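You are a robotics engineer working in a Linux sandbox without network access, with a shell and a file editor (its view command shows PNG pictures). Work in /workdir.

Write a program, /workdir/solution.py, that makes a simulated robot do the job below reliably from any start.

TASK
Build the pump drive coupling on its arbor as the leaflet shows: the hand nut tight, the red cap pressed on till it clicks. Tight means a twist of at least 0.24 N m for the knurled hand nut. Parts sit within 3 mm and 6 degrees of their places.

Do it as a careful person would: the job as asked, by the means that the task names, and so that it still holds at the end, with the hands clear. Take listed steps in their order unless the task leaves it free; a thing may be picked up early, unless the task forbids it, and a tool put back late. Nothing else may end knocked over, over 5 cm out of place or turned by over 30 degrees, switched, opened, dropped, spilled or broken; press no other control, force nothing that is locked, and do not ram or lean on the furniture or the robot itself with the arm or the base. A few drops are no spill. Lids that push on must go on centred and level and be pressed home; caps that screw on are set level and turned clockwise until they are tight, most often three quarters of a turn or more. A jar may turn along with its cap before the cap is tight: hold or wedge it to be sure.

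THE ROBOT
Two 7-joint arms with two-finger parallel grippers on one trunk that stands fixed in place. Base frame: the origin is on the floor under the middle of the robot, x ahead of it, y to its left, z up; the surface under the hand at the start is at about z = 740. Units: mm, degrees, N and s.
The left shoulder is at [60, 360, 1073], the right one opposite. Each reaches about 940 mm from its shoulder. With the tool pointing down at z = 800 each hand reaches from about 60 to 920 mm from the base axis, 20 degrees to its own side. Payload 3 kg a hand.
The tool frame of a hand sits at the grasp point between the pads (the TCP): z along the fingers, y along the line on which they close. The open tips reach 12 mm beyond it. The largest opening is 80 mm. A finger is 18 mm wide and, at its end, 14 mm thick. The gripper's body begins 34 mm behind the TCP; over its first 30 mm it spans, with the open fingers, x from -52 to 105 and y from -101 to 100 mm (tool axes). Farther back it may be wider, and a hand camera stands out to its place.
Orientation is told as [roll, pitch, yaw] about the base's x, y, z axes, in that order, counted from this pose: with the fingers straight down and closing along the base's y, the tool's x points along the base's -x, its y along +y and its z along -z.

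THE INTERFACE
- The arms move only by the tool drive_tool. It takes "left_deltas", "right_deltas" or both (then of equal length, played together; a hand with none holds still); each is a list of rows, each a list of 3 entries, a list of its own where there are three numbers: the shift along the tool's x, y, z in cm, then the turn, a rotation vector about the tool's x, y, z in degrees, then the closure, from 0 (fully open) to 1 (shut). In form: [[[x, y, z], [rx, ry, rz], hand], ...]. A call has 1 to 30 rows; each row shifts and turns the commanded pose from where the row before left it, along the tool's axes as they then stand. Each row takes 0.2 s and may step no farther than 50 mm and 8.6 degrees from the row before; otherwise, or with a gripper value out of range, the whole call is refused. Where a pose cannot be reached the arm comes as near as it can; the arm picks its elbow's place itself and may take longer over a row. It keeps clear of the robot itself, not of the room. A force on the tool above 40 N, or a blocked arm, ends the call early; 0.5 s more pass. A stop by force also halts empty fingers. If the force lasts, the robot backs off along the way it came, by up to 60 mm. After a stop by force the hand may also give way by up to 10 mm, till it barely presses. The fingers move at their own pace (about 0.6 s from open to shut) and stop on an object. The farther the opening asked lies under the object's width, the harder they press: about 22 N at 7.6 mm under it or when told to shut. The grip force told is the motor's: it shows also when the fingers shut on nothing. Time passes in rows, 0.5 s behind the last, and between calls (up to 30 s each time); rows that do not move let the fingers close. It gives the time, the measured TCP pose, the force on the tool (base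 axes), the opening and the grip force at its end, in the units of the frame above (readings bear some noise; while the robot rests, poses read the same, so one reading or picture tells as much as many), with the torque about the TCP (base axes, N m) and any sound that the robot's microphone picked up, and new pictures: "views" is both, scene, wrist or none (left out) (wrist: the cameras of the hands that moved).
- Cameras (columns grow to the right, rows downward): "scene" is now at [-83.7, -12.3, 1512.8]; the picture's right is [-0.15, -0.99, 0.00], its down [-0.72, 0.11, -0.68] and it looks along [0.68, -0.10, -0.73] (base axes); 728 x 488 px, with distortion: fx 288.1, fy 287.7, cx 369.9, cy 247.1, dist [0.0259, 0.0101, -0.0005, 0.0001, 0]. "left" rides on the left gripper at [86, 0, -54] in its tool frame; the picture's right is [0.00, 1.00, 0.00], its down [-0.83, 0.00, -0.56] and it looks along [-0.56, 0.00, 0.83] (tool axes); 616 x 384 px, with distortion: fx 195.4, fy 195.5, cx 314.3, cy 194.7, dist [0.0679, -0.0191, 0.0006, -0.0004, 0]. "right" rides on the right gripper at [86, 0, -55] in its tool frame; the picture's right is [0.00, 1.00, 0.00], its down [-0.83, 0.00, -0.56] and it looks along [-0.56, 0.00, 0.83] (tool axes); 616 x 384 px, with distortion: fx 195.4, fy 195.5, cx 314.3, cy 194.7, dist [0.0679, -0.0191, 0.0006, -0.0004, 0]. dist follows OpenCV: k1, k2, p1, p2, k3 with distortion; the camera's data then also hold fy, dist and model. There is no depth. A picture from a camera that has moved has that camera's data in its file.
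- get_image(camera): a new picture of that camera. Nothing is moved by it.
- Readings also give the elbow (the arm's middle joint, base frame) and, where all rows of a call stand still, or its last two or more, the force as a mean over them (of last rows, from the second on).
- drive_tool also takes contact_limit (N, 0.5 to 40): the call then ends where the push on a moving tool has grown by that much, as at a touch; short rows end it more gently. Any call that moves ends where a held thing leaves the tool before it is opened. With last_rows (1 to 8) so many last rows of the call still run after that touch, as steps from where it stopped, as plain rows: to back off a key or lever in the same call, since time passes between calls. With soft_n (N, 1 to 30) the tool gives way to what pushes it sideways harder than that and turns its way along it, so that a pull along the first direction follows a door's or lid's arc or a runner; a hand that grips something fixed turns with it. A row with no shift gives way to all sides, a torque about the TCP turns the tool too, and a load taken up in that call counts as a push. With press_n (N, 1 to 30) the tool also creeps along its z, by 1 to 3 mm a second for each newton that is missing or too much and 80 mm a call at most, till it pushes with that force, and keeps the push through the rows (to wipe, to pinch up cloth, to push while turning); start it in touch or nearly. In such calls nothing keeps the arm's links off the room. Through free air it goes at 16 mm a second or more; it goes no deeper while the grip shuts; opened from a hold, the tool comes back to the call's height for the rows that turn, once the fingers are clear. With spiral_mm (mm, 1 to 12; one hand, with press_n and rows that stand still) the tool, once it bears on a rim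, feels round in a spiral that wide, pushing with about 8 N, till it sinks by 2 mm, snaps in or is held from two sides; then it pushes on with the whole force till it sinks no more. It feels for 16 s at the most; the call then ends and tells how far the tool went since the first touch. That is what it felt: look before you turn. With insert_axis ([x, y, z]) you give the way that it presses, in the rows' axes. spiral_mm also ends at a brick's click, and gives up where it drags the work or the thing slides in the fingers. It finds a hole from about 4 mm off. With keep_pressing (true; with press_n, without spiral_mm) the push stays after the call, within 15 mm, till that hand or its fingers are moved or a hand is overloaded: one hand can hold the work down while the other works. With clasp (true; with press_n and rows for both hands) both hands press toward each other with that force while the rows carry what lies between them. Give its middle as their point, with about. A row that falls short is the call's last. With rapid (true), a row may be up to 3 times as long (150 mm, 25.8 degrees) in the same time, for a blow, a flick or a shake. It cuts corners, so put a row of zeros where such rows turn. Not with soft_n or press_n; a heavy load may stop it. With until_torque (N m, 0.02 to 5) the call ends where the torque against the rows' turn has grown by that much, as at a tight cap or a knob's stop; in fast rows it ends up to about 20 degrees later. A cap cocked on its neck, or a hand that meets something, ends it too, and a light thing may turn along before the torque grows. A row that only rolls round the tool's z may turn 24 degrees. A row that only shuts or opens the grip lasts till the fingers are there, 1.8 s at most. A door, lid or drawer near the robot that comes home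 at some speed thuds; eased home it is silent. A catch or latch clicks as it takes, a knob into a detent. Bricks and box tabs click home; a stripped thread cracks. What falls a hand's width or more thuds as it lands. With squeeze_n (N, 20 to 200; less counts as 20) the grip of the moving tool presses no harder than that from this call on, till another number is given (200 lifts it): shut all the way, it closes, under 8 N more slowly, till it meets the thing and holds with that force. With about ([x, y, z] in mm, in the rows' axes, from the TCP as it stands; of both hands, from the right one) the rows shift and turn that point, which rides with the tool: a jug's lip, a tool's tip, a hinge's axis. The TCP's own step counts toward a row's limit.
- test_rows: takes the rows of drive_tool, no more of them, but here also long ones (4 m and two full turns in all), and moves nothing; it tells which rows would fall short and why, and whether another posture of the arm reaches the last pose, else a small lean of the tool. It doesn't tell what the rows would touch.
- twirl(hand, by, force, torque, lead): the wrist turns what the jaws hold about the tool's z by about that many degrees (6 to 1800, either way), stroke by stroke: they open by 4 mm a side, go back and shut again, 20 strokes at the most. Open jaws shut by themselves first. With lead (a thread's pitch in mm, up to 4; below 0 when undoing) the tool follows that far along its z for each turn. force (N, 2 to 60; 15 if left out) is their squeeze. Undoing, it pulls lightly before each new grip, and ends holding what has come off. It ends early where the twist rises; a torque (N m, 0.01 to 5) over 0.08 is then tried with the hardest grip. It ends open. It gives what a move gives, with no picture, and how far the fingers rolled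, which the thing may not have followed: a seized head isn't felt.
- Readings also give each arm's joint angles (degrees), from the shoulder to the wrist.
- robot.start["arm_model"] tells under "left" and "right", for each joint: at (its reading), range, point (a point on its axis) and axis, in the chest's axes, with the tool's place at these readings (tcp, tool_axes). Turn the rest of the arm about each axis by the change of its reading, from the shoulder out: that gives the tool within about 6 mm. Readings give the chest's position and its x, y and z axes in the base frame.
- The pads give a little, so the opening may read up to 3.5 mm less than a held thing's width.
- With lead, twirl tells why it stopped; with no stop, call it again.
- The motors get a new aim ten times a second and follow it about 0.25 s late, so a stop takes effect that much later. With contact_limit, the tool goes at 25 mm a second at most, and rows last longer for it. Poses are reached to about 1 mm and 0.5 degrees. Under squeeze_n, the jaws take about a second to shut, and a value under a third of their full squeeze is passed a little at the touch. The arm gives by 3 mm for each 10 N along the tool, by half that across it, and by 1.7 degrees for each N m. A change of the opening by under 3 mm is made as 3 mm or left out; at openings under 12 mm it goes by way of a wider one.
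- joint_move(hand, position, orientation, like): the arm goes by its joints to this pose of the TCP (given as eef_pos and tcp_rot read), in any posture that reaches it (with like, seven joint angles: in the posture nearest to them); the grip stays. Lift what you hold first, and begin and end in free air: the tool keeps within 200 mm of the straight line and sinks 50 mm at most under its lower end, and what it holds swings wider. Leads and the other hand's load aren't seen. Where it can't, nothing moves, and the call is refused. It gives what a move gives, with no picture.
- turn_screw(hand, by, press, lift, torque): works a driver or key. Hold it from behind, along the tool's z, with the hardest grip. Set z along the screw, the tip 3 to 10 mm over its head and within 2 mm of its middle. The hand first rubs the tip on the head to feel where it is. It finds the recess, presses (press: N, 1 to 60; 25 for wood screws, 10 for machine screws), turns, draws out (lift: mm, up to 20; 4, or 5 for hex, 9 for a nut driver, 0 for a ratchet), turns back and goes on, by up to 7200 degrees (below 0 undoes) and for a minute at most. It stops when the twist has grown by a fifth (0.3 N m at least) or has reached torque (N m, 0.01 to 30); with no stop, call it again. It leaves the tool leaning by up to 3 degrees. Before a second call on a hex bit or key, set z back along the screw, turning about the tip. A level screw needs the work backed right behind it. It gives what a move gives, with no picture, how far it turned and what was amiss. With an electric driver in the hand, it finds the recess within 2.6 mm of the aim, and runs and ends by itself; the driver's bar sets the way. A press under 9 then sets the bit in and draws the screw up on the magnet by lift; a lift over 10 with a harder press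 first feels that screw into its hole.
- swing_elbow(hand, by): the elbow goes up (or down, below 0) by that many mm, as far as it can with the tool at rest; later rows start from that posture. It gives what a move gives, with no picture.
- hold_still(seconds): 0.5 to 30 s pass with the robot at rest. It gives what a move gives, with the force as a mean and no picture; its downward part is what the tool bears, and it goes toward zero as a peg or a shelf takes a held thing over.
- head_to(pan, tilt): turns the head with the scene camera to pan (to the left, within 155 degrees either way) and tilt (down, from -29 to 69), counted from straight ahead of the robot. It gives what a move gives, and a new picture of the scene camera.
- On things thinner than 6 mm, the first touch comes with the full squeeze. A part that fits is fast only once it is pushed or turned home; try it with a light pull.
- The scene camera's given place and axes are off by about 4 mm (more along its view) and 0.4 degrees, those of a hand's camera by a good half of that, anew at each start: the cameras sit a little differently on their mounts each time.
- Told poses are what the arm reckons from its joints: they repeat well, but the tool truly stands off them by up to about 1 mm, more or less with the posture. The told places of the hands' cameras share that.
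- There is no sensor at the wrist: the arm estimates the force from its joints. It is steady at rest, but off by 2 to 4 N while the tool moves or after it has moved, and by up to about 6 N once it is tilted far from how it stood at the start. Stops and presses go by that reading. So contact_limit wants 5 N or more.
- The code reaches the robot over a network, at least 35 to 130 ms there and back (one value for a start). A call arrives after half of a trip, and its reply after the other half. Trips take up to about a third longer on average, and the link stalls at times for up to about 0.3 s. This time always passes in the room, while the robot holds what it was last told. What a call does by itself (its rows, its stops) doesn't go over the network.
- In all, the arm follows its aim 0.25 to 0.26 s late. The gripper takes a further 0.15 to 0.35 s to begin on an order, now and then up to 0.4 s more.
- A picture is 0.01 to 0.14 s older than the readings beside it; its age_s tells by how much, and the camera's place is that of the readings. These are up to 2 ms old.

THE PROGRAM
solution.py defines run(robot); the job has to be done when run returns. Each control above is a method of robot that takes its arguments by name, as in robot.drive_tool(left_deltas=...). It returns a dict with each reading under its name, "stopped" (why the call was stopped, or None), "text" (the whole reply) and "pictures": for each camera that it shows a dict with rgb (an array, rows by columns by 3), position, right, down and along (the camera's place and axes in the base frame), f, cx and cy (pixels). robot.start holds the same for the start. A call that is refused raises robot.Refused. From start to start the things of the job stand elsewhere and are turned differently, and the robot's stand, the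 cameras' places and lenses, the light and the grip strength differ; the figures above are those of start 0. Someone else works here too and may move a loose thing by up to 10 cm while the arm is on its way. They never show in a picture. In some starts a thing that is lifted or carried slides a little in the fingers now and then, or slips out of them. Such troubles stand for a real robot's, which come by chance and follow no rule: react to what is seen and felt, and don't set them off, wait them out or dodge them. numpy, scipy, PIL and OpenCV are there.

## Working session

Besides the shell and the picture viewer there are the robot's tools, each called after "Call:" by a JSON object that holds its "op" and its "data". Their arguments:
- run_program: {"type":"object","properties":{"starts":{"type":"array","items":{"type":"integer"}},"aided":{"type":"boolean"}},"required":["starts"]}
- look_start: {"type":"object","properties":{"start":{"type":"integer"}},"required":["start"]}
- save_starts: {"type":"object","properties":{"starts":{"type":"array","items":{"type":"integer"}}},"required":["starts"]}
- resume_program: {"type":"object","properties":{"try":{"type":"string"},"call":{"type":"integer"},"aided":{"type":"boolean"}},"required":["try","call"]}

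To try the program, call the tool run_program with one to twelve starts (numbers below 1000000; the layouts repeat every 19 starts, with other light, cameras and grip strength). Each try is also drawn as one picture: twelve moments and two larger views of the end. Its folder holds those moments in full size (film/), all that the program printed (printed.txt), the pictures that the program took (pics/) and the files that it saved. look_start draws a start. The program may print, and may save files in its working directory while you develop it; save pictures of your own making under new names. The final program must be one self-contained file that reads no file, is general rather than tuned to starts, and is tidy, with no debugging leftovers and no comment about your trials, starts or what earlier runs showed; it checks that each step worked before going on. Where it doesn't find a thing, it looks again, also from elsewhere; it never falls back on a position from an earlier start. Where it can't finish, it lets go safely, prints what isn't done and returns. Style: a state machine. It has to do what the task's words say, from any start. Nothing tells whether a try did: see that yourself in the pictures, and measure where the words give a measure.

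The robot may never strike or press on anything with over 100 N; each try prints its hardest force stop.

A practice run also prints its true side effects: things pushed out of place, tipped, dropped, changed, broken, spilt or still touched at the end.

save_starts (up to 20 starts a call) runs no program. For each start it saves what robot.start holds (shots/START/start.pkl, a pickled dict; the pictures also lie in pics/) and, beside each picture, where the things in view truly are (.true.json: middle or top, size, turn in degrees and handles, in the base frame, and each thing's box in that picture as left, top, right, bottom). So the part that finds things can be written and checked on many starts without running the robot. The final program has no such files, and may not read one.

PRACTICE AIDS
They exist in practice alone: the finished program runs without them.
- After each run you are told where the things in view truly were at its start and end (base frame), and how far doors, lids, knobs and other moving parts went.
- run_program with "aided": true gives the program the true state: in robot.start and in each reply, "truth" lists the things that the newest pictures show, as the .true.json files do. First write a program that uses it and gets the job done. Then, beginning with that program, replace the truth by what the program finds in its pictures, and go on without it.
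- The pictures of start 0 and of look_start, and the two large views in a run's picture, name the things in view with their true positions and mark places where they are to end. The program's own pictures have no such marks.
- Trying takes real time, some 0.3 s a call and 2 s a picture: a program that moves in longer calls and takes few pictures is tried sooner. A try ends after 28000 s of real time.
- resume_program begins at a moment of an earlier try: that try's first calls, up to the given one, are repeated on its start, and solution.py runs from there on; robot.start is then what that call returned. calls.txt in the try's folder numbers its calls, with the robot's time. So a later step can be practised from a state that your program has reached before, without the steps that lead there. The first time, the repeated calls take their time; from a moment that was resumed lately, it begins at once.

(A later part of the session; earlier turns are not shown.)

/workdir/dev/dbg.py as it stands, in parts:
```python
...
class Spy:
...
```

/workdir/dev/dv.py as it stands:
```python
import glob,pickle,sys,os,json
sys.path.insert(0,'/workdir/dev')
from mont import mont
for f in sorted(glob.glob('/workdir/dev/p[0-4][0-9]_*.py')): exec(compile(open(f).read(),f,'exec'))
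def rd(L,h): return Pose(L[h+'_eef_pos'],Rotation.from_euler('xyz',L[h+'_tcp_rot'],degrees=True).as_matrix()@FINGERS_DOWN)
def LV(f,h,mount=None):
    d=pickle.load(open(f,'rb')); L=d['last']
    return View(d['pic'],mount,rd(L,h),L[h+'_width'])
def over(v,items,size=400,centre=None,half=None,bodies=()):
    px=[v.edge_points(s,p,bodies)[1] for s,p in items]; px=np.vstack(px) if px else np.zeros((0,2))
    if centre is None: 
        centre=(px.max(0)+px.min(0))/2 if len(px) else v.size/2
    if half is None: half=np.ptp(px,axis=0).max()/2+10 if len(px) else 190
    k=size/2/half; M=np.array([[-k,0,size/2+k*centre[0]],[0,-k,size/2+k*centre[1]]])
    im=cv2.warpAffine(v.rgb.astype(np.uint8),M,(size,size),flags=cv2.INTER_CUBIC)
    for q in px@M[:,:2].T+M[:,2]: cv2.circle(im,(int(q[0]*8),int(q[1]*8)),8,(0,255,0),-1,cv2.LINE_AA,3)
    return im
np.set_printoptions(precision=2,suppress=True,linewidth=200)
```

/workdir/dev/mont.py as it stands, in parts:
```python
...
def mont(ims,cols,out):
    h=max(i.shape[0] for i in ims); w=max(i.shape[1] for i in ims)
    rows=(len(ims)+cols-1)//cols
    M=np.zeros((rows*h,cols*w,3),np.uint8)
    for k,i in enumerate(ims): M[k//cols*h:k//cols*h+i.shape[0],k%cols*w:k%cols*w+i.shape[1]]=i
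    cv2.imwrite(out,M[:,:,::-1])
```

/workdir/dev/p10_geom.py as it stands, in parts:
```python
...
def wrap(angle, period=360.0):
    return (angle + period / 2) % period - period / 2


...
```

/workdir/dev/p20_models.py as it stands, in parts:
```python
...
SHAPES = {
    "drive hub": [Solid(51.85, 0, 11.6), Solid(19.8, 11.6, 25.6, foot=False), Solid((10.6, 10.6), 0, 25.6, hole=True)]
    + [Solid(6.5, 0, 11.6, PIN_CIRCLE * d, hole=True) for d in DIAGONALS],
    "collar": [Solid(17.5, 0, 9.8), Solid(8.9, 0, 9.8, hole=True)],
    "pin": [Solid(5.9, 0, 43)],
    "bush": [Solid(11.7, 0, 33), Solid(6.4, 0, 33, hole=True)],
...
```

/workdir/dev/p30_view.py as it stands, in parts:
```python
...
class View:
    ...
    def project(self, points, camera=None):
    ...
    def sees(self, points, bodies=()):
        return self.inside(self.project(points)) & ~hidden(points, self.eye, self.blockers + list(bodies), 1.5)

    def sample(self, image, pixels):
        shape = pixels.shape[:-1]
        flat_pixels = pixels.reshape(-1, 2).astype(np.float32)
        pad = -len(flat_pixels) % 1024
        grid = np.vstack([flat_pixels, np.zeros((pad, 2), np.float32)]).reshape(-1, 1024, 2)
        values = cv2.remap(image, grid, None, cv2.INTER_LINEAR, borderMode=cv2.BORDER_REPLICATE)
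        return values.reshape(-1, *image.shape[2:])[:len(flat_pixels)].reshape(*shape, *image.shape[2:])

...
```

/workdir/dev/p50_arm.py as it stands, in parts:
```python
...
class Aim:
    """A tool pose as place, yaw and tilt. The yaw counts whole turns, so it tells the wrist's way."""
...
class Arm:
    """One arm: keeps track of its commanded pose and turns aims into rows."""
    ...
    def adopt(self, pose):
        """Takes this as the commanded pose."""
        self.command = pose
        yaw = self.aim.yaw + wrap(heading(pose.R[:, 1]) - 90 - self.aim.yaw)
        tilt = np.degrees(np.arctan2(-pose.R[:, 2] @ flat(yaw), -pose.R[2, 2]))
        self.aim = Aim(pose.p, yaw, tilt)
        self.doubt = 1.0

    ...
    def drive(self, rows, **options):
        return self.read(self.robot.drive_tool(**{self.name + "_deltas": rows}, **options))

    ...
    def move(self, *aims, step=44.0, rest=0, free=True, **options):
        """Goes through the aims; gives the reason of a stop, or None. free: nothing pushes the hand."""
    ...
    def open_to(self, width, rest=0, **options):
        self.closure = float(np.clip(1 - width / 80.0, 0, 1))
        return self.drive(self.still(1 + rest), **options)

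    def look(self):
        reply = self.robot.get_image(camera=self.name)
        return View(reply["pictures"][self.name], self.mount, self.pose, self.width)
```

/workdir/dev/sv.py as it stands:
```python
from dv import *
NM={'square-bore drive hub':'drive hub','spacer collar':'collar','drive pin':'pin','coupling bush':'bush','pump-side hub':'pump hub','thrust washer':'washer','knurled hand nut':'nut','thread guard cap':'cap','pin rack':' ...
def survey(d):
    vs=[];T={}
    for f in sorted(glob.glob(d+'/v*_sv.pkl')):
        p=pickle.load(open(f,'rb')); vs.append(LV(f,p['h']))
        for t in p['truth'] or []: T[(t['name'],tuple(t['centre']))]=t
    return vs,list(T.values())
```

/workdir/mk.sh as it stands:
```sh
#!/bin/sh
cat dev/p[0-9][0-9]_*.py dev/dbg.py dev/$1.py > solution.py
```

View /workdir/pics/m.png

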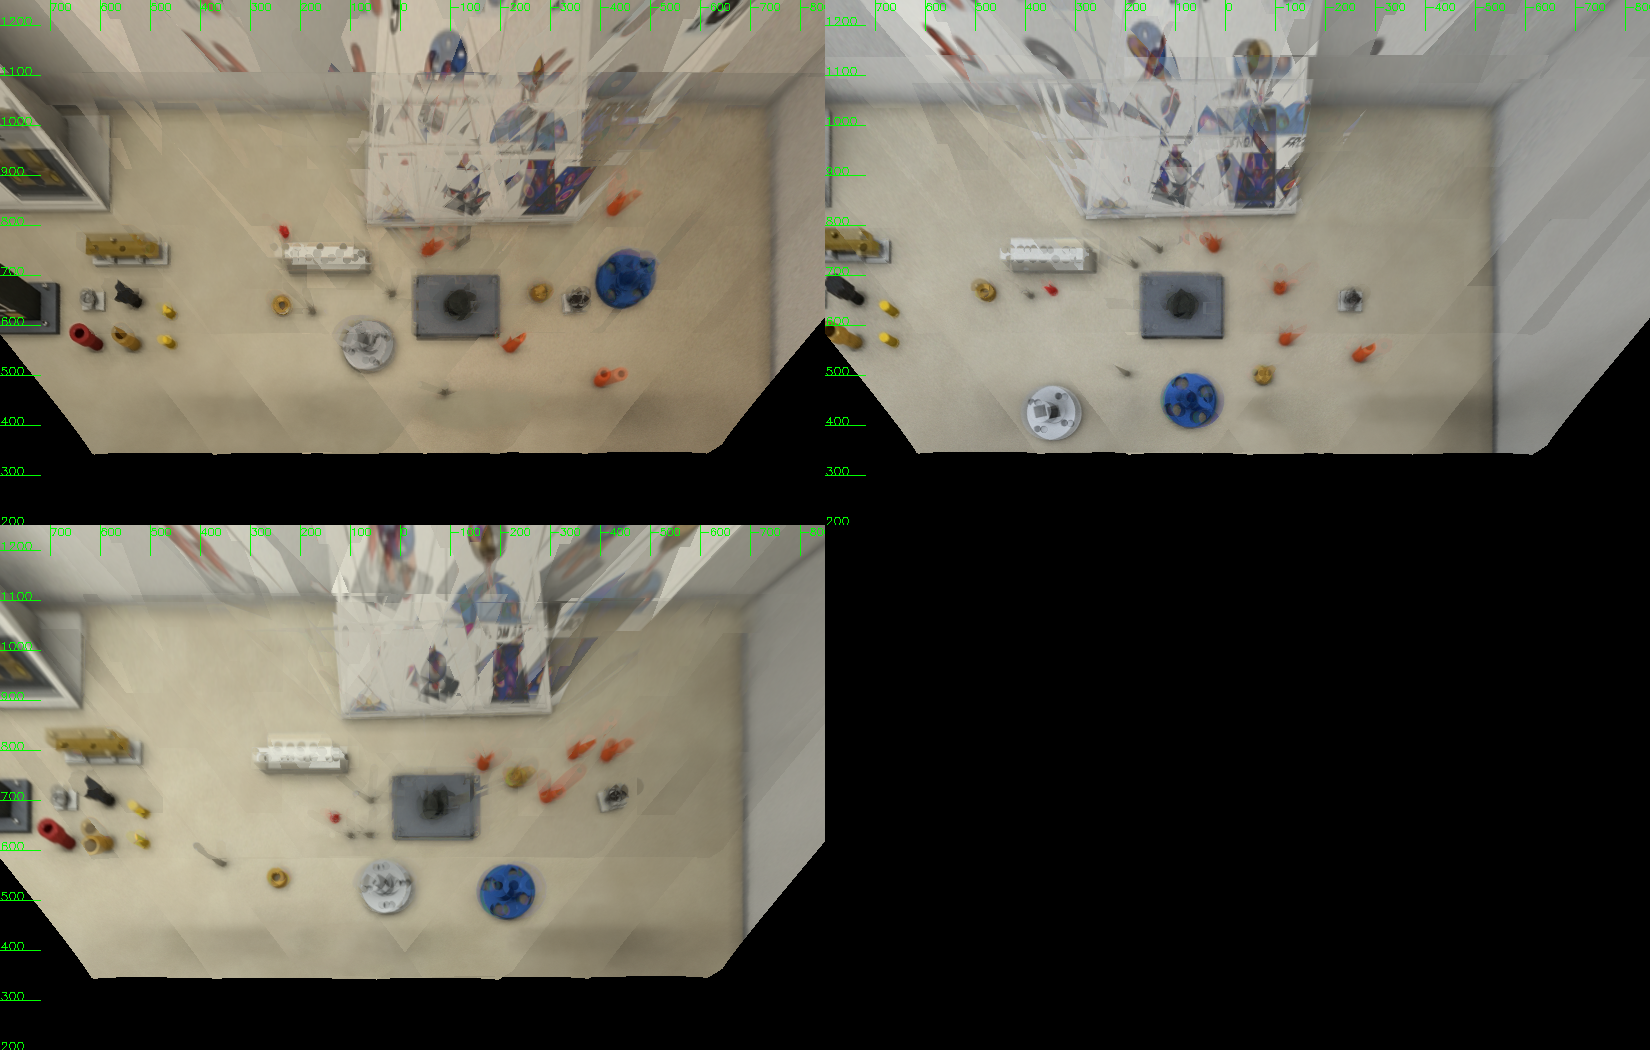

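Call:
{"op": "run_program", "data": {"starts": [29,30,31,32,33,34,35,36,37], "aided": true}}

```text
start 29: the program ran to its end; ended at 28 s after 20 calls; force stops 0; side effects: none; picture: runs/013_start29/film.png
truly, at the start (base frame, mm): drive pin middle [584.0, 212.0, 762.0], turned 166.0 degrees; coupling bush middle [544.0, -479.0, 757.0], turned -148.0 degrees; drive pin middle [460.0, 114.0, 762.0], turned 124.0 degrees; coupling bush middle [765.0, -174.0, 757.0], turned -26.0 degrees; drive pin middle [768.0, -44.0, 762.0], turned -138.0 degrees; coupling bush middle [760.0, -410.0, 757.0], turned 132.0 degrees; drive pin middle [608.0, 61.0, 762.0], turned 136.0 degrees; coupling bush middle [735.0, -467.0, 757.0], turned 122.0 degrees; square-bore drive hub middle [471.0, -72.0, 753.0], turned -95.0 degrees; spacer collar middle [538.0, 191.0, 745.0], turned -89.0 degrees; pump-side hub middle [678.0, -283.0, 756.0], turned -162.0 degrees; thrust washer middle [610.0, -447.0, 754.0], turned -91.0 degrees; knurled hand nut middle [565.0, -254.0, 748.0], turned 36.0 degrees; thread guard cap middle [498.0, 274.0, 747.0], turned -100.0 degrees; pin rack middle [725.0, 140.0, 750.0], turned -90.0 degrees
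truly, at the end (base frame, mm): drive pin middle [584.0, 212.0, 762.0], turned 166.0 degrees; coupling bush middle [544.0, -479.0, 757.0], turned -148.0 degrees; drive pin middle [460.0, 114.0, 762.0], turned 124.0 degrees; coupling bush middle [765.0, -174.0, 757.0], turned -26.0 degrees; drive pin middle [768.0, -44.0, 762.0], turned -138.0 degrees; coupling bush middle [760.0, -410.0, 757.0], turned 132.0 degrees; drive pin middle [608.0, 61.0, 762.0], turned 136.0 degrees; coupling bush middle [735.0, -467.0, 757.0], turned 122.0 degrees; square-bore drive hub middle [471.0, -72.0, 753.0], turned -95.0 degrees; spacer collar middle [538.0, 191.0, 745.0], turned -89.0 degrees; pump-side hub middle [678.0, -283.0, 756.0], turned -162.0 degrees; thrust washer middle [610.0, -447.0, 754.0], turned -91.0 degrees; knurled hand nut middle [565.0, -254.0, 748.0], turned 36.0 degrees; thread guard cap middle [498.0, 274.0, 747.0], turned -100.0 degrees; inlet dust cap middle [565.0, 460.0, 748.0], turned -90.0 degrees; washer stand middle [610.0, -447.0, 746.0], turned -91.0 degrees

start 30: the program ran to its end; ended at 28 s after 20 calls; force stops 0; side effects: none; picture: runs/013_start30/film.png
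truly, at the start (base frame, mm): drive pin middle [704.0, -29.0, 762.0], turned 41.0 degrees; coupling bush middle [769.0, -357.0, 757.0], turned 140.0 degrees; drive pin middle [470.0, 168.0, 762.0], turned 115.0 degrees; coupling bush middle [488.0, -398.0, 757.0], turned -65.0 degrees; drive pin middle [479.0, 120.0, 762.0], turned 13.0 degrees; coupling bush middle [548.0, -100.0, 757.0], turned -122.0 degrees; drive pin middle [743.0, -39.0, 762.0], turned -3.0 degrees; coupling bush middle [634.0, -130.0, 757.0], turned -106.0 degrees; square-bore drive hub middle [612.0, 173.0, 753.0], turned -67.0 degrees; spacer collar middle [536.0, 298.0, 745.0], turned -18.0 degrees; pump-side hub middle [701.0, -240.0, 756.0], turned 91.0 degrees; thrust washer middle [600.0, -324.0, 754.0], turned -89.0 degrees; knurled hand nut middle [706.0, -382.0, 748.0], turned 7.0 degrees; thread guard cap middle [447.0, -50.0, 747.0], turned -125.0 degrees; washer stand middle [600.0, -324.0, 746.0], turned -89.0 degrees; pin rack middle [725.0, 240.0, 750.0], turned -90.0 degrees
truly, at the end (base frame, mm): drive pin middle [704.0, -29.0, 762.0], turned 41.0 degrees; coupling bush middle [769.0, -357.0, 757.0], turned 140.0 degrees; drive pin middle [470.0, 168.0, 762.0], turned 115.0 degrees; coupling bush middle [488.0, -398.0, 757.0], turned -65.0 degrees; drive pin middle [479.0, 120.0, 762.0], turned 13.0 degrees; coupling bush middle [548.0, -100.0, 757.0], turned -122.0 degrees; drive pin middle [743.0, -39.0, 762.0], turned -3.0 degrees; coupling bush middle [634.0, -130.0, 757.0], turned -106.0 degrees; square-bore drive hub middle [612.0, 173.0, 753.0], turned -67.0 degrees; spacer collar middle [536.0, 298.0, 745.0], turned -18.0 degrees; pump-side hub middle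 [701.0, -240.0, 756.0], turned 91.0 degrees; thrust washer middle [600.0, -324.0, 754.0], turned -89.0 degrees; knurled hand nut middle [706.0, -382.0, 748.0], turned 7.0 degrees; thread guard cap middle [447.0, -50.0, 747.0], turned -125.0 degrees; washer stand middle [600.0, -324.0, 746.0], turned -89.0 degrees; inlet dust cap middle [565.0, 560.0, 748.0], turned -90.0 degrees

start 31: the program ran to its end; ended at 30 s after 20 calls; force stops 0; side effects: none; picture: runs/013_start31/film.png
truly, at the start (base frame, mm): drive pin middle [530.0, 139.0, 762.0], turned 31.0 degrees; coupling bush middle [769.0, 14.0, 757.0], turned -113.0 degrees; drive pin middle [663.0, 320.0, 762.0], turned 142.0 degrees; coupling bush middle [706.0, -284.0, 757.0], turned 126.0 degrees; drive pin middle [669.0, -103.0, 762.0], turned -137.0 degrees; coupling bush middle [883.0, -338.0, 757.0], turned -160.0 degrees; drive pin middle [770.0, 335.0, 762.0], turned -8.0 degrees; coupling bush middle [781.0, -288.0, 757.0], turned -108.0 degrees; square-bore drive hub middle [466.0, 15.0, 753.0], turned 65.0 degrees; spacer collar middle [840.0, 255.0, 745.0], turned 27.0 degrees; pump-side hub middle [602.0, -198.0, 756.0], turned 31.0 degrees; thrust washer middle [506.0, -327.0, 754.0], turned -68.0 degrees; knurled hand nut middle [735.0, -152.0, 748.0], turned -122.0 degrees; thread guard cap middle [647.0, 149.0, 747.0], turned 102.0 degrees; washer stand middle [506.0, -327.0, 746.0], turned -68.0 degrees; pin rack middle [725.0, 240.0, 750.0], turned -90.0 degrees
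truly, at the end (base frame, mm): drive pin middle [530.0, 139.0, 762.0], turned 31.0 degrees; coupling bush middle [769.0, 14.0, 757.0], turned -113.0 degrees; drive pin middle [663.0, 320.0, 762.0], turned 142.0 degrees; coupling bush middle [706.0, -284.0, 757.0], turned 126.0 degrees; drive pin middle [669.0, -103.0, 762.0], turned -137.0 degrees; coupling bush middle [883.0, -338.0, 757.0], turned -160.0 degrees; drive pin middle [770.0, 335.0, 762.0], turned -8.0 degrees; coupling bush middle [781.0, -288.0, 757.0], turned -108.0 degrees; square-bore drive hub middle [466.0, 15.0, 753.0], turned 65.0 degrees; spacer collar middle [840.0, 255.0, 745.0], turned 27.0 degrees; pump-side hub middle [602.0, -198.0, 756.0], turned 31.0 degrees; thrust washer middle [506.0, -327.0, 754.0], turned -68.0 degrees; knurled hand nut middle [735.0, -152.0, 748.0], turned -122.0 degrees; thread guard cap middle [647.0, 149.0, 747.0], turned 102.0 degrees; washer stand middle [506.0, -327.0, 746.0], turned -68.0 degrees; inlet dust cap middle [565.0, 560.0, 748.0], turned -90.0 degrees

start 32: the program ran to its end; ended at 28 s after 20 calls; force stops 0; side effects: none; picture: runs/013_start32/film.png
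truly, at the start (base frame, mm): drive pin middle [604.0, 165.0, 762.0], turned -94.0 degrees; coupling bush middle [652.0, -508.0, 757.0], turned 112.0 degrees; drive pin middle [724.0, 254.0, 762.0], turned -11.0 degrees; coupling bush middle [836.0, -330.0, 757.0], turned -161.0 degrees; drive pin middle [703.0, 51.0, 762.0], turned 105.0 degrees; coupling bush middle [663.0, -424.0, 757.0], turned 119.0 degrees; drive pin middle [944.0, 265.0, 762.0], turned 176.0 degrees; coupling bush middle [856.0, -451.0, 757.0], turned -130.0 degrees; square-bore drive hub middle [521.0, 38.0, 753.0], turned 163.0 degrees; spacer collar middle [686.0, 386.0, 745.0], turned 132.0 degrees; pump-side hub middle [740.0, -214.0, 756.0], turned -129.0 degrees; thrust washer middle [498.0, -351.0, 754.0], turned -74.0 degrees; knurled hand nut middle [798.0, -49.0, 748.0], turned 24.0 degrees; thread guard cap middle [847.0, 76.0, 747.0], turned 50.0 degrees; washer stand middle [498.0, -351.0, 746.0], turned -74.0 degrees; inlet dust cap middle [615.0, 510.0, 748.0], turned -90.0 degrees
truly, at the end (base frame, mm): drive pin middle [604.0, 165.0, 762.0], turned -94.0 degrees; coupling bush middle [652.0, -508.0, 757.0], turned 112.0 degrees; drive pin middle [724.0, 254.0, 762.0], turned -11.0 degrees; coupling bush middle [836.0, -330.0, 757.0], turned -161.0 degrees; drive pin middle [703.0, 51.0, 762.0], turned 105.0 degrees; coupling bush middle [663.0, -424.0, 757.0], turned 119.0 degrees; drive pin middle [944.0, 265.0, 762.0], turned 176.0 degrees; coupling bush middle [856.0, -451.0, 757.0], turned -130.0 degrees; square-bore drive hub middle [521.0, 38.0, 753.0], turned 163.0 degrees; spacer collar middle [686.0, 386.0, 745.0], turned 132.0 degrees; pump-side hub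 middle [740.0, -214.0, 756.0], turned -129.0 degrees; thrust washer middle [498.0, -351.0, 754.0], turned -74.0 degrees; knurled hand nut middle [798.0, -49.0, 748.0], turned 24.0 degrees; thread guard cap middle [847.0, 76.0, 747.0], turned 50.0 degrees; washer stand middle [498.0, -351.0, 746.0], turned -74.0 degrees; inlet dust cap middle [615.0, 510.0, 748.0], turned -90.0 degrees

start 33: the program ran to its end; ended at 30 s after 20 calls; force stops 0; side effects: none; picture: runs/013_start33/film.png
truly, at the start (base frame, mm): drive pin middle [598.0, 249.0, 762.0], turned 0.0 degrees; coupling bush middle [604.0, -311.0, 757.0], turned -33.0 degrees; drive pin middle [557.0, 193.0, 762.0], turned 49.0 degrees; coupling bush middle [749.0, -92.0, 757.0], turned 58.0 degrees; drive pin middle [764.0, 24.0, 762.0], turned -1.0 degrees; coupling bush middle [703.0, -422.0, 757.0], turned 88.0 degrees; drive pin middle [500.0, 372.0, 762.0], turned 55.0 degrees; coupling bush middle [681.0, -231.0, 757.0], turned -159.0 degrees; square-bore drive hub middle [824.0, 344.0, 753.0], turned -101.0 degrees; spacer collar middle [449.0, 206.0, 745.0], turned -87.0 degrees; pump-side hub middle [778.0, -309.0, 756.0], turned -5.0 degrees; thrust washer middle [597.0, -176.0, 754.0], turned -98.0 degrees; knurled hand nut middle [524.0, 22.0, 748.0], turned -84.0 degrees; thread guard cap middle [777.0, 78.0, 747.0], turned 91.0 degrees; washer stand middle [597.0, -176.0, 746.0], turned -98.0 degrees; coupling leaflet middle [929.0, 35.0, 873.0], turned -90.0 degrees
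truly, at the end (base frame, mm): drive pin middle [598.0, 249.0, 762.0], turned 0.0 degrees; coupling bush middle [604.0, -311.0, 757.0], turned -33.0 degrees; drive pin middle [557.0, 193.0, 762.0], turned 49.0 degrees; coupling bush middle [749.0, -92.0, 757.0], turned 58.0 degrees; drive pin middle [764.0, 24.0, 762.0], turned -1.0 degrees; coupling bush middle [703.0, -422.0, 757.0], turned 88.0 degrees; drive pin middle [500.0, 372.0, 762.0], turned 55.0 degrees; coupling bush middle [681.0, -231.0, 757.0], turned -159.0 degrees; square-bore drive hub middle [824.0, 344.0, 753.0], turned -101.0 degrees; spacer collar middle [449.0, 206.0, 745.0], turned -87.0 degrees; pump-side hub middle [778.0, -309.0, 756.0], turned -5.0 degrees; thrust washer middle [597.0, -176.0, 754.0], turned -98.0 degrees; knurled hand nut middle [524.0, 22.0, 748.0], turned -84.0 degrees; thread guard cap middle [777.0, 78.0, 747.0], turned 91.0 degrees; washer stand middle [597.0, -176.0, 746.0], turned -98.0 degrees; inlet dust cap middle [565.0, 610.0, 748.0], turned -90.0 degrees

start 34: the program ran to its end; ended at 28 s after 20 calls; force stops 0; side effects: none; picture: runs/013_start34/film.png
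truly, at the start (base frame, mm): drive pin middle [792.0, 210.0, 762.0], turned 116.0 degrees; coupling bush middle [946.0, -374.0, 757.0], turned 55.0 degrees; drive pin middle [599.0, 58.0, 762.0], turned 175.0 degrees; coupling bush middle [772.0, -88.0, 757.0], turned -95.0 degrees; drive pin middle [658.0, 36.0, 762.0], turned 34.0 degrees; coupling bush middle [782.0, -398.0, 757.0], turned 39.0 degrees; drive pin middle [621.0, 210.0, 762.0], turned 173.0 degrees; coupling bush middle [633.0, -304.0, 757.0], turned -100.0 degrees; square-bore drive hub middle [430.0, 45.0, 753.0], turned -76.0 degrees; spacer collar middle [427.0, 156.0, 745.0], turned -160.0 degrees; pump-side hub middle [487.0, -281.0, 756.0], turned -149.0 degrees; thrust washer middle [578.0, -458.0, 754.0], turned -85.0 degrees; knurled hand nut middle [760.0, -160.0, 748.0], turned -105.0 degrees; thread guard cap middle [783.0, 139.0, 747.0], turned -88.0 degrees; inlet dust cap middle [625.0, 460.0, 748.0], turned -90.0 degrees; inlet dust cap middle [565.0, 460.0, 748.0], turned -90.0 degrees
truly, at the end (base frame, mm): drive pin middle [792.0, 210.0, 762.0], turned 116.0 degrees; coupling bush middle [946.0, -374.0, 757.0], turned 55.0 degrees; drive pin middle [599.0, 58.0, 762.0], turned 175.0 degrees; coupling bush middle [772.0, -88.0, 757.0], turned -95.0 degrees; drive pin middle [658.0, 36.0, 762.0], turned 34.0 degrees; coupling bush middle [782.0, -398.0, 757.0], turned 39.0 degrees; drive pin middle [621.0, 210.0, 762.0], turned 173.0 degrees; coupling bush middle [633.0, -304.0, 757.0], turned -100.0 degrees; square-bore drive hub middle [430.0, 45.0, 753.0], turned -76.0 degrees; spacer collar middle [427.0, 156.0, 745.0], turned -160.0 degrees; pump-side hub middle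 [487.0, -281.0, 756.0], turned -149.0 degrees; thrust washer middle [578.0, -458.0, 754.0], turned -85.0 degrees; knurled hand nut middle [760.0, -160.0, 748.0], turned -105.0 degrees; thread guard cap middle [783.0, 139.0, 747.0], turned -88.0 degrees; inlet dust cap middle [565.0, 460.0, 748.0], turned -90.0 degrees; washer stand middle [578.0, -458.0, 746.0], turned -85.0 degrees

start 35: the program ran to its end; ended at 28 s after 20 calls; force stops 0; side effects: none; picture: runs/013_start35/film.png
truly, at the start (base frame, mm): drive pin middle [723.0, 279.0, 762.0], turned -76.0 degrees; coupling bush middle [756.0, -73.0, 757.0], turned 10.0 degrees; drive pin middle [542.0, 52.0, 762.0], turned -79.0 degrees; coupling bush middle [655.0, -91.0, 757.0], turned -90.0 degrees; drive pin middle [792.0, 38.0, 762.0], turned 155.0 degrees; coupling bush middle [759.0, -293.0, 757.0], turned 180.0 degrees; drive pin middle [597.0, 377.0, 762.0], turned -100.0 degrees; coupling bush middle [820.0, -139.0, 757.0], turned -127.0 degrees; square-bore drive hub middle [634.0, 275.0, 753.0], turned 92.0 degrees; spacer collar middle [503.0, 398.0, 745.0], turned 159.0 degrees; pump-side hub middle [555.0, -108.0, 756.0], turned -118.0 degrees; thrust washer middle [673.0, -199.0, 754.0], turned -103.0 degrees; knurled hand nut middle [755.0, -214.0, 748.0], turned 140.0 degrees; thread guard cap middle [837.0, 338.0, 747.0], turned -104.0 degrees; pin rack middle [775.0, 340.0, 750.0], turned -90.0 degrees; washer stand middle [673.0, -199.0, 746.0], turned -103.0 degrees
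truly, at the end (base frame, mm): drive pin middle [723.0, 279.0, 762.0], turned -76.0 degrees; coupling bush middle [756.0, -73.0, 757.0], turned 10.0 degrees; drive pin middle [542.0, 52.0, 762.0], turned -79.0 degrees; coupling bush middle [655.0, -91.0, 757.0], turned -90.0 degrees; drive pin middle [792.0, 38.0, 762.0], turned 155.0 degrees; coupling bush middle [759.0, -293.0, 757.0], turned 180.0 degrees; drive pin middle [597.0, 377.0, 762.0], turned -100.0 degrees; coupling bush middle [820.0, -139.0, 757.0], turned -127.0 degrees; square-bore drive hub middle [634.0, 275.0, 753.0], turned 92.0 degrees; spacer collar middle [503.0, 398.0, 745.0], turned 159.0 degrees; pump-side hub middle [555.0, -108.0, 756.0], turned -118.0 degrees; thrust washer middle [673.0, -199.0, 754.0], turned -103.0 degrees; knurled hand nut middle [755.0, -214.0, 748.0], turned 140.0 degrees; thread guard cap middle [837.0, 338.0, 747.0], turned -104.0 degrees; washer stand middle [673.0, -199.0, 746.0], turned -103.0 degrees

start 36: the program ran to its end; ended at 28 s after 20 calls; force stops 0; side effects: none; picture: runs/013_start36/film.png
truly, at the start (base frame, mm): drive pin middle [638.0, 253.0, 762.0], turned 82.0 degrees; coupling bush middle [685.0, -204.0, 757.0], turned -152.0 degrees; drive pin middle [720.0, -44.0, 762.0], turned 178.0 degrees; coupling bush middle [777.0, -193.0, 757.0], turned -64.0 degrees; drive pin middle [763.0, 58.0, 762.0], turned 113.0 degrees; coupling bush middle [456.0, 131.0, 757.0], turned 170.0 degrees; drive pin middle [752.0, 125.0, 762.0], turned 115.0 degrees; coupling bush middle [764.0, -353.0, 757.0], turned 166.0 degrees; square-bore drive hub middle [377.0, 244.0, 753.0], turned 165.0 degrees; spacer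 collar middle [798.0, 336.0, 745.0], turned -65.0 degrees; pump-side hub middle [617.0, -72.0, 756.0], turned 11.0 degrees; thrust washer middle [536.0, -204.0, 754.0], turned -123.0 degrees; knurled hand nut middle [834.0, -306.0, 748.0], turned -22.0 degrees; thread guard cap middle [767.0, 181.0, 747.0], turned -9.0 degrees; pin rack middle [725.0, 340.0, 750.0], turned -90.0 degrees; washer stand middle [536.0, -204.0, 746.0], turned -123.0 degrees
truly, at the end (base frame, mm): drive pin middle [638.0, 253.0, 762.0], turned 82.0 degrees; coupling bush middle [685.0, -204.0, 757.0], turned -152.0 degrees; drive pin middle [720.0, -44.0, 762.0], turned 178.0 degrees; coupling bush middle [777.0, -193.0, 757.0], turned -64.0 degrees; drive pin middle [763.0, 58.0, 762.0], turned 113.0 degrees; coupling bush middle [456.0, 131.0, 757.0], turned 170.0 degrees; drive pin middle [752.0, 125.0, 762.0], turned 115.0 degrees; coupling bush middle [764.0, -353.0, 757.0], turned 166.0 degrees; square-bore drive hub middle [377.0, 244.0, 753.0], turned 165.0 degrees; spacer collar middle [798.0, 336.0, 745.0], turned -65.0 degrees; pump-side hub middle [617.0, -72.0, 756.0], turned 11.0 degrees; thrust washer middle [536.0, -204.0, 754.0], turned -123.0 degrees; knurled hand nut middle [834.0, -306.0, 748.0], turned -22.0 degrees; thread guard cap middle [767.0, 181.0, 747.0], turned -9.0 degrees; washer stand middle [536.0, -204.0, 746.0], turned -123.0 degrees; pin rack middle [725.0, 340.0, 750.0], turned -90.0 degrees

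start 37: the program ran to its end; ended at 29 s after 20 calls; force stops 0; side effects: none; picture: runs/013_start37/film.png
truly, at the start (base frame, mm): drive pin middle [770.0, 66.0, 762.0], turned 137.0 degrees; coupling bush middle [696.0, -172.0, 757.0], turned 147.0 degrees; drive pin middle [506.0, 301.0, 762.0], turned -44.0 degrees; coupling bush middle [760.0, -360.0, 757.0], turned -108.0 degrees; drive pin middle [728.0, 237.0, 762.0], turned 58.0 degrees; coupling bush middle [762.0, 26.0, 757.0], turned -179.0 degrees; drive pin middle [632.0, -104.0, 762.0], turned -107.0 degrees; coupling bush middle [886.0, -396.0, 757.0], turned 5.0 degrees; square-bore drive hub middle [889.0, 323.0, 753.0], turned 85.0 degrees; spacer collar middle [660.0, 318.0, 745.0], turned 88.0 degrees; pump-side hub middle [420.0, -174.0, 756.0], turned -118.0 degrees; thrust washer middle [668.0, -283.0, 754.0], turned -121.0 degrees; knurled hand nut middle [539.0, -206.0, 748.0], turned -96.0 degrees; thread guard cap middle [717.0, 326.0, 747.0], turned -114.0 degrees; washer stand middle [668.0, -283.0, 746.0], turned -121.0 degrees
truly, at the end (base frame, mm): drive pin middle [770.0, 66.0, 762.0], turned 137.0 degrees; coupling bush middle [696.0, -172.0, 757.0], turned 147.0 degrees; drive pin middle [506.0, 301.0, 762.0], turned -44.0 degrees; coupling bush middle [760.0, -360.0, 757.0], turned -108.0 degrees; drive pin middle [728.0, 237.0, 762.0], turned 58.0 degrees; coupling bush middle [762.0, 26.0, 757.0], turned -179.0 degrees; drive pin middle [632.0, -104.0, 762.0], turned -107.0 degrees; coupling bush middle [886.0, -396.0, 757.0], turned 5.0 degrees; square-bore drive hub middle [889.0, 323.0, 753.0], turned 85.0 degrees; spacer collar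 middle [660.0, 318.0, 745.0], turned 88.0 degrees; pump-side hub middle [420.0, -174.0, 756.0], turned -118.0 degrees; thrust washer middle [668.0, -283.0, 754.0], turned -121.0 degrees; knurled hand nut middle [539.0, -206.0, 748.0], turned -96.0 degrees; thread guard cap middle [717.0, 326.0, 747.0], turned -114.0 degrees; washer stand middle [668.0, -283.0, 746.0], turned -121.0 degrees; inlet dust cap middle [615.0, 560.0, 748.0], turned -90.0 degrees
```

```bash
cd /workdir/dev && cat > cs.py <<'E'
from sv import *
dirs=sorted(glob.glob('../runs/01[23]_start*'),key=lambda d:int(d.split('start')[1]))
col={'drive hub':(200,200,200),'collar':(255,255,0),'pin':(0,255,0),'bush':(255,128,0),'pump hub':(0,100,255),'washer':(255,0,255),'nut':(200,200,0),'cap':(255,0,0),'bench':(255,255,255),'plate':(0,255,255),'disc':(120,0,255),'rack':(0,128,128),'wall':(128,128,255)}
D={k:[] for k in col}
rng=np.random.default_rng(0)
for d in dirs:
    vs,T=survey(d)
    rack=[t for t in T if t['name']=='pin rack'][0]; A=np.array(rack['centre'])-[90,255,10]
    L=[t for t in T if 'leaf' in t['name']]
    print(d[-7:],A, [(np.array(l['centre'])-A,l['yaw']) for l in L], sum(t['name'] in NM for t in T))
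    for v in vs:
        P=np.stack(np.meshgrid(np.arange(380,800,20.),np.arange(-480,480,20.),[740.]),-1).reshape(-1,3); P=P[v.sees(P)]
        c=v.sample(v.smooth,v.project(P)); b=np.median(c,0)
        def add(k,P):
            P=P[v.sees(P)]
            if len(P): D[k].append(np.log((v.sample(v.smooth,v.project(P))+4)/(b+4)))
        add('bench',P[rng.choice(len(P),30)])
        add('plate',A+np.array([[45,0,10],[-45,0,10],[0,60,10],[0,-60,10]]))
        add('disc',A+np.array([[-22,0,23],[-16,16,23],[-16,-16,23]]))
        add('rack',np.array(rack['centre'])+np.array([[-12,0,10],[-12,40,10],[-12,-40,10]]))
        add('wall',A+np.array([[x,-660,0] for x in (-200,0,200)]))
        for t in T:
            k=NM.get(t['name'])
            if k in SHAPES:
                r,h={'drive hub':(46,12),'pump hub':(25,12),'collar':(13,9),'nut':(12,14),'washer':(11,3),'cap':(0,8),'pin':(0,25),'bush':(0,12)}[k]
                a=np.radians(t['yaw']+np.arange(4)*90)
                add(k,np.c_[t['centre'][0]+r*np.cos(a),t['centre'][1]+r*np.sin(a),np.full(4,t['foot_top_z'][0]+h)][:4 if r else 1])
im=np.zeros((800,1600,3),np.uint8)
for k in ['bench']+list(D):
    c=np.vstack(D[k]); u=c[:,0]-c[:,1]; w=c[:,2]-c[:,1]; l=c.max(1)*0+c[:,1]
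    print(k,len(c),'R/G',np.percentile(u,[2,10,50,90,98]),'B/G',np.percentile(w,[2,10,50,90,98]),'G',np.percentile(l,[2,10,50,90,98]))
    for a,b,g in zip(u,w,l):
        cv2.circle(im,(int(350+a*220),int(350-b*250)),1,col[k],-1); cv2.circle(im,(int(1250+(b-a)*250),int(150-g*250)),1,col[k],-1)
mont([im],1,'../pics/m.png')
vs,T=survey(dirs[15]); vs2,_=survey(dirs[4])
mont([vs[1].rgb[::-1,::-1].astype(np.uint8),vs2[5].rgb[::-1,::-1].astype(np.uint8)],2,'../pics/m2.png')
E
python3 cs.py
```

```text
start19 [ 635. -115.  740.] [(array([261., -27., 133.]), -89.0)] 17
start20 [635.  35. 740.] [(array([291.,   0., 133.]), -90.0)] 17
start21 [635. -65. 740.] [(array([294.,   0., 133.]), -90.0)] 17
start22 [685. -65. 740.] [(array([279., -24., 133.]), -88.0)] 17
start23 [635.  85. 740.] [(array([277., -11., 133.]), -88.0)] 17
start24 [635. -15. 740.] [(array([ 277., -102.,  133.]), -88.0)] 17
start25 [635. -65. 740.] [(array([294.,   0., 133.]), -90.0)] 17
start26 [635.  85. 740.] [(array([294.,   0., 133.]), -90.0)] 17
start27 [635. -65. 740.] [(array([283., -53., 133.]), -93.0)] 17
start28 [635.  85. 740.] [(array([278.,  15., 133.]), -90.0)] 17
start29 [ 635. -115.  740.] [(array([296., -75., 133.]), -90.0)] 17
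start30 [635. -15. 740.] [(array([ 275., -104.,  133.]), -92.0)] 17
start31 [635. -15. 740.] [(array([289., -53., 133.]), -89.0)] 17
start32 [685. -65. 740.] [(array([296.,  24., 133.]), -90.0)] 17
start33 [635.  35. 740.] [(array([294.,   0., 133.]), -90.0)] 17
start34 [ 635. -115.  740.] [(array([283.,  23., 133.]), -88.0)] 17
start35 [685.  85. 740.] [(array([294.,   0., 133.]), -90.0)] 17
start36 [635.  85. 740.] [(array([280., -11., 133.]), -88.0)] 17
start37 [685. -15. 740.] [(array([256., -69., 133.]), -89.0)] 17
bench 4560 R/G [-0.31 -0.07 -0.01  0.01  0.22] B/G [-0.22 -0.03  0.    0.12  0.45] G [-1.08 -0.43  0.    0.19  0.33]
drive hub 289 R/G [-0.08 -0.08 -0.07 -0.05 -0.02] B/G [0.05 0.09 0.14 0.16 0.18] G [-0.22 -0.12  0.06  0.34  0.52]
collar 293 R/G [-0.02  0.06  0.15  0.19  0.22] B/G [-0.72 -0.62 -0.55 -0.28 -0.02] G [-0.57 -0.36 -0.15  0.19  0.37]
pin 385 R/G [-0.05 -0.02  0.    0.02  0.06] B/G [-0.07 -0.04 -0.02  0.04  0.12] G [-0.68 -0.52 -0.34 -0.18  0.1 ]
bush 386 R/G [0.36 0.75 0.81 0.84 0.87] B/G [-0.72 -0.65 -0.59 -0.45 -0.08] G [-1.58 -0.97 -0.81 -0.65 -0.46]
pump hub 338 R/G [-0.96 -0.77 -0.65 -0.52 -0.46] B/G [0.58 0.63 0.72 0.78 0.94] G [-1.87 -1.26 -0.86 -0.47 -0.18]
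washer 279 R/G [-0.05 -0.02  0.03  0.07  0.08] B/G [-0.06 -0.02  0.04  0.08  0.1 ] G [-1.52 -1.43 -1.28 -0.6  -0.12]
nut 358 R/G [0.01 0.12 0.18 0.2  0.24] B/G [-0.81 -0.68 -0.6  -0.36 -0.1 ] G [-0.74 -0.48 -0.3   0.02  0.49]
cap 99 R/G [0.62 0.98 1.26 1.39 1.45] B/G [-0.14 -0.09  0.01  0.08  0.13] G [-1.52 -1.37 -1.01 -0.69 -0.29]
bench 4560 R/G [-0.31 -0.07 -0.01  0.01  0.22] B/G [-0.22 -0.03  0.    0.12  0.45] G [-1.08 -0.43  0.    0.19  0.33]
plate 507 R/G [-0.12 -0.11 -0.1  -0.08 -0.01] B/G [0.04 0.1  0.19 0.2  0.21] G [-0.68 -0.55 -0.42 -0.18 -0.08]
disc 378 R/G [-0.12 -0.11 -0.1  -0.08 -0.07] B/G [-0.02  0.02  0.05  0.09  0.1 ] G [-1.31 -1.26 -1.08 -0.48 -0.39]
rack 292 R/G [-0.07 -0.06 -0.05 -0.04 -0.04] B/G [0.08 0.09 0.1  0.12 0.13] G [0.08 0.15 0.3  0.42 0.52]
wall 98 R/G [-0.06 -0.06 -0.04 -0.04 -0.03] B/G [-0.    0.06  0.09  0.11  0.11] G [-0.21 -0.15 -0.03  0.1   0.14]
```

View /workdir/pics/m.png

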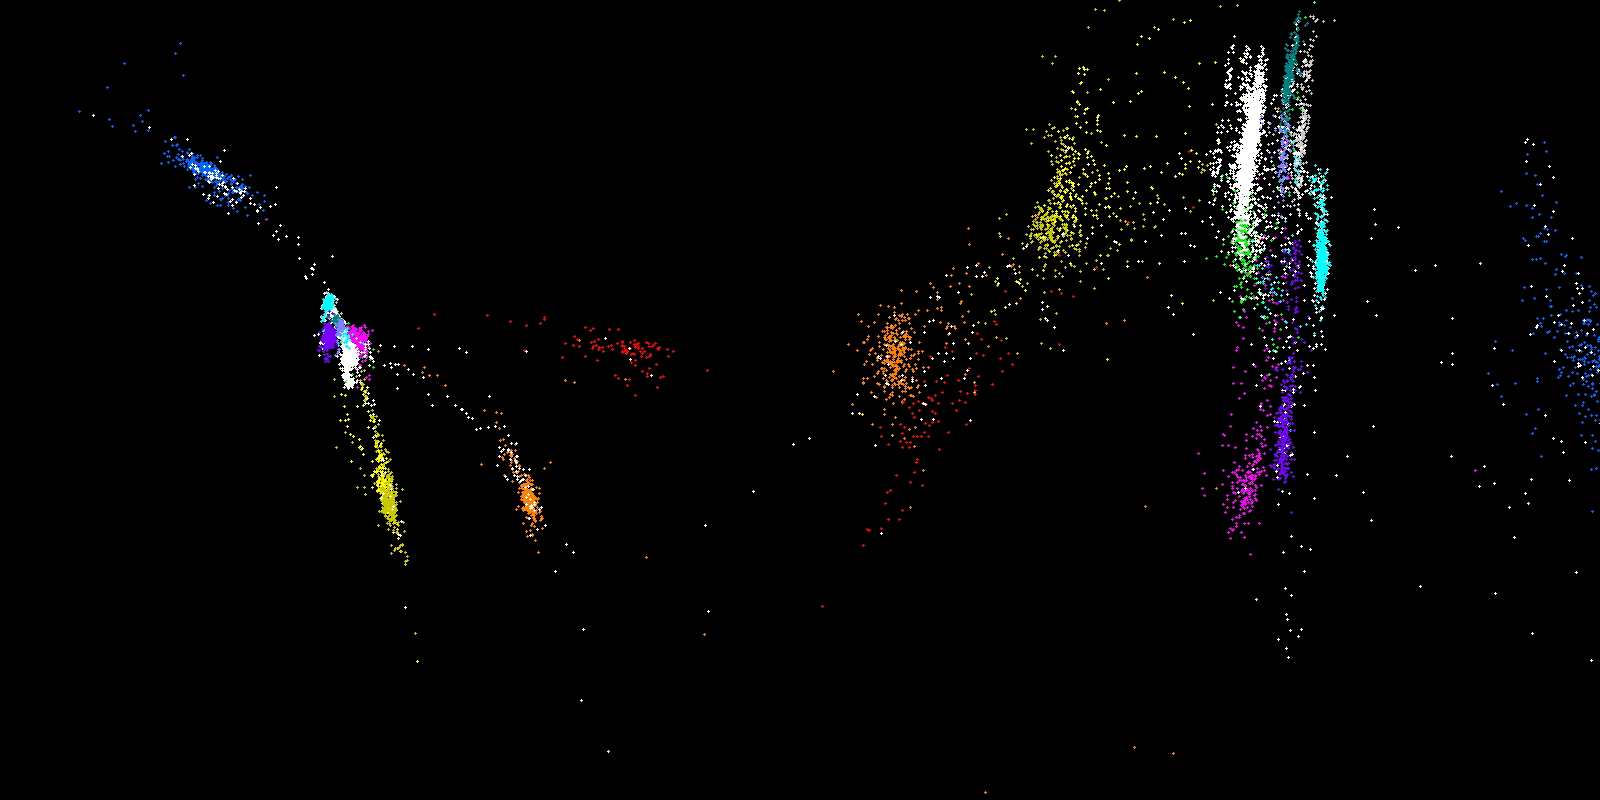

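View /workdir/pics/m2.png

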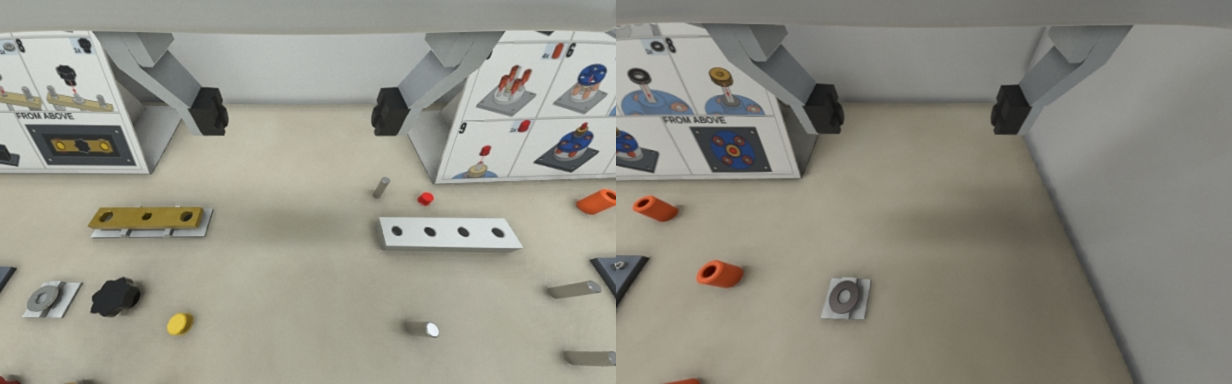

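```bash
cd /workdir && cat > dev/x3b.py <<'E'
def run(robot):
    robot=Spy(robot)
    r=robot.hold_still(seconds=0.5); robot.start=r
    L,R=Arm(robot,'left'),Arm(robot,'right')
    a=R; a.closure=1-52/80
    p=np.array([635,-115.7,852.]); a.aim.yaw=90+wrap(a.aim.yaw-90)
    def ny(): a.look(); return [t['yaw'] for t in robot.truth if t['name'] in('knurled hand nut','thrust washer')]
    def stroke(lim,shut,deg=60,per=3,sg=1):
        a.closure=1-52/80
        a.move(Aim(p,110+sg*10),Aim(p,110),rest=1)
        if shut: a.open_to(0,rest=1)
        b=a.torque[2]
        r=a.drive([[[0,0,0],[0,0,per*sg],a.closure]]*int(deg/per),until_torque=lim); a.adopt(a.pose)
        out=(lim,shut,per,bool(r['stopped']),round(110-a.aim.yaw,1),b,a.torque[2])
        a.open_to(52); print('S',out,ny())
    for lim in (.06,.1,.15): stroke(lim,0)
    for lim in (.15,.2,.25,.3,.3,.35,.35,.4,.4,.45,.5,.6): stroke(lim,1)
    for lim in (.3,.35,.4,.45,.5): stroke(lim,1,120,8)
    for lim in (.1,.15,.2,.25,.3,.35,.4): stroke(lim,1,12,1,-1)
E
cat dev/xlib.py dev/x3b.py > dev/x3.py; ./mk.sh x3
```

```text
(no output)
```

Call:
{"op": "resume_program", "data": {"try": "009_start0", "call": 246, "aided": true}}

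```text
start 0: the program ran to its end; ended at 811 s after 134 calls; force stops 0; side effects: none; picture: runs/014_start0/film.png
truly, at the start (base frame, mm): drive pin middle [761.0, -117.0, 762.0], turned -132.0 degrees; coupling bush middle [554.0, -218.0, 757.0], turned 105.0 degrees; drive pin middle [662.0, 15.0, 762.0], turned -90.0 degrees; coupling bush middle [749.0, -57.0, 757.0], turned 65.0 degrees; drive pin middle [627.0, 174.0, 762.0], turned -58.0 degrees; coupling bush middle [827.0, -422.0, 757.0], turned -90.0 degrees; drive pin middle [464.0, -88.0, 762.0], turned -160.0 degrees; coupling bush middle [486.0, -396.0, 757.0], turned -148.0 degrees; square-bore drive hub middle [557.0, 62.0, 753.0], turned 66.0 degrees; spacer collar middle [639.0, 235.0, 745.0], turned 168.0 degrees; pump-side hub middle [682.0, -439.0, 756.0], turned -179.0 degrees; thrust washer middle [642.0, -346.0, 754.0], turned -85.0 degrees; knurled hand nut middle [661.0, -275.0, 748.0], turned 8.0 degrees; thread guard cap middle [785.0, 229.0, 747.0], turned -105.0 degrees; washer stand middle [642.0, -346.0, 746.0], turned -85.0 degrees; pin rack middle [725.0, 140.0, 750.0], turned -90.0 degrees
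truly, at the end (base frame, mm): drive pin middle [661.0, -142.0, 788.0], turned -147.0 degrees; coupling bush middle [662.0, -90.0, 793.0], turned 125.0 degrees; drive pin middle [662.0, -89.0, 788.0], turned -59.0 degrees; coupling bush middle [610.0, -88.0, 793.0], turned 173.0 degrees; drive pin middle [609.0, -88.0, 788.0], turned 99.0 degrees; coupling bush middle [608.0, -140.0, 793.0], turned -57.0 degrees; drive pin middle [608.0, -140.0, 788.0], turned 78.0 degrees; coupling bush middle [660.0, -142.0, 793.0], turned -174.0 degrees; square-bore drive hub middle [635.0, -115.0, 777.0], turned 89.0 degrees; pump-side hub middle [635.0, -115.0, 816.0], turned 177.0 degrees; thrust washer middle [634.0, -115.0, 834.0], turned -88.0 degrees; knurled hand nut middle [635.0, -115.0, 844.0], turned -29.0 degrees; thread guard cap middle [785.0, 229.0, 747.0], turned -105.0 degrees; washer stand middle [642.0, -346.0, 746.0], turned -85.0 degrees; coupling leaflet middle [896.0, -141.0, 873.0], turned -89.0 degrees; pin rack middle [725.0, 140.0, 750.0], turned -90.0 degrees
t64(-0.13)) [-87.0, -25.0]
   [57] stopped in row 8 (right hand): the torque grew by the amount asked; the commanded pose is now the measured one
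S (0.4, 1, 3, True, 17.7, np.float64(-0.16), np.float64(-0.1)) [-87.0, -25.0]
S (0.45, 1, 3, False, 59.6, np.float64(-0.13), np.float64(-0.06)) [-87.0, -26.0]
   [67] stopped in row 8 (right hand): the torque grew by the amount asked; the commanded pose is now the measured one
S (0.5, 1, 3, True, 18.2, np.float64(-0.33), np.float64(-0.18)) [-88.0, -26.0]
S (0.6, 1, 3, False, 59.5, np.float64(-0.04), np.float64(0.13)) [-88.0, -28.0]
   [77] stopped in row 3 (right hand): the torque grew by the amount asked; the commanded pose is now the measured one
S (0.3, 1, 8, True, 18.1, np.float64(-0.14), np.float64(-0.32)) [-88.0, -28.0]
   [82] stopped in row 8 (right hand): the torque grew by the amount asked; the commanded pose is now the measured one
S (0.35, 1, 8, True, 52.7, np.float64(-0.22), np.float64(-0.25)) [-89.0, -28.0]
S (0.4, 1, 8, False, 119.5, np.float64(-0.08), np.float64(0.15)) [-89.0, -30.0]
S (0.45, 1, 8, False, 120.2, np.float64(-0.21), np.float64(0.1)) [-89.0, -31.0]
S (0.5, 1, 8, False, 120.0, np.float64(-0.32), np.float64(0.06)) [-90.0, -31.0]
   [102] stopped in row 3 (right hand): the torque grew by the amount asked; the commanded pose is now the measured one
S (0.1, 1, 1, True, -0.4, np.float64(-0.07), np.float64(-0.09)) [-90.0, -31.0]
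   [107] stopped in row 3 (right hand): the torque grew by the amount asked; the commanded pose is now the measured one
S (0.15, 1, 1, True, -1.3, np.float64(-0.32), np.float64(-0.1)) [-90.0, -31.0]
   [112] stopped in row 12 (right hand): the torque grew by the amount asked; the commanded pose is now the measured one
S (0.2, 1, 1, True, -8.8, np.float64(-0.27), np.float64(0.02)) [-90.0, -31.0]
   [117] stopped in row 10 (right hand): the torque grew by the amount asked; the commanded pose is now the measured one
S (0.25, 1, 1, True, -8.9, np.float64(-0.15), np.float64(-0.25)) [-89.0, -31.0]
   [122] stopped in row 12 (right hand): the torque grew by the amount asked; the commanded pose is now the measured one
S (0.3, 1, 1, True, -9.9, np.float64(-0.16), np.float64(-0.04)) [-89.0, -30.0]
   [127] stopped in row 12 (right hand): the torque grew by the amount asked; the commanded pose is now the measured one
S (0.35, 1, 1, True, -10.8, np.float64(-0.19), np.float64(-0.06)) [-89.0, -30.0]
S (0.4, 1, 1, False, -11.1, np.float64(-0.06), np.float64(-0.49)) [-88.0, -29.0]
```

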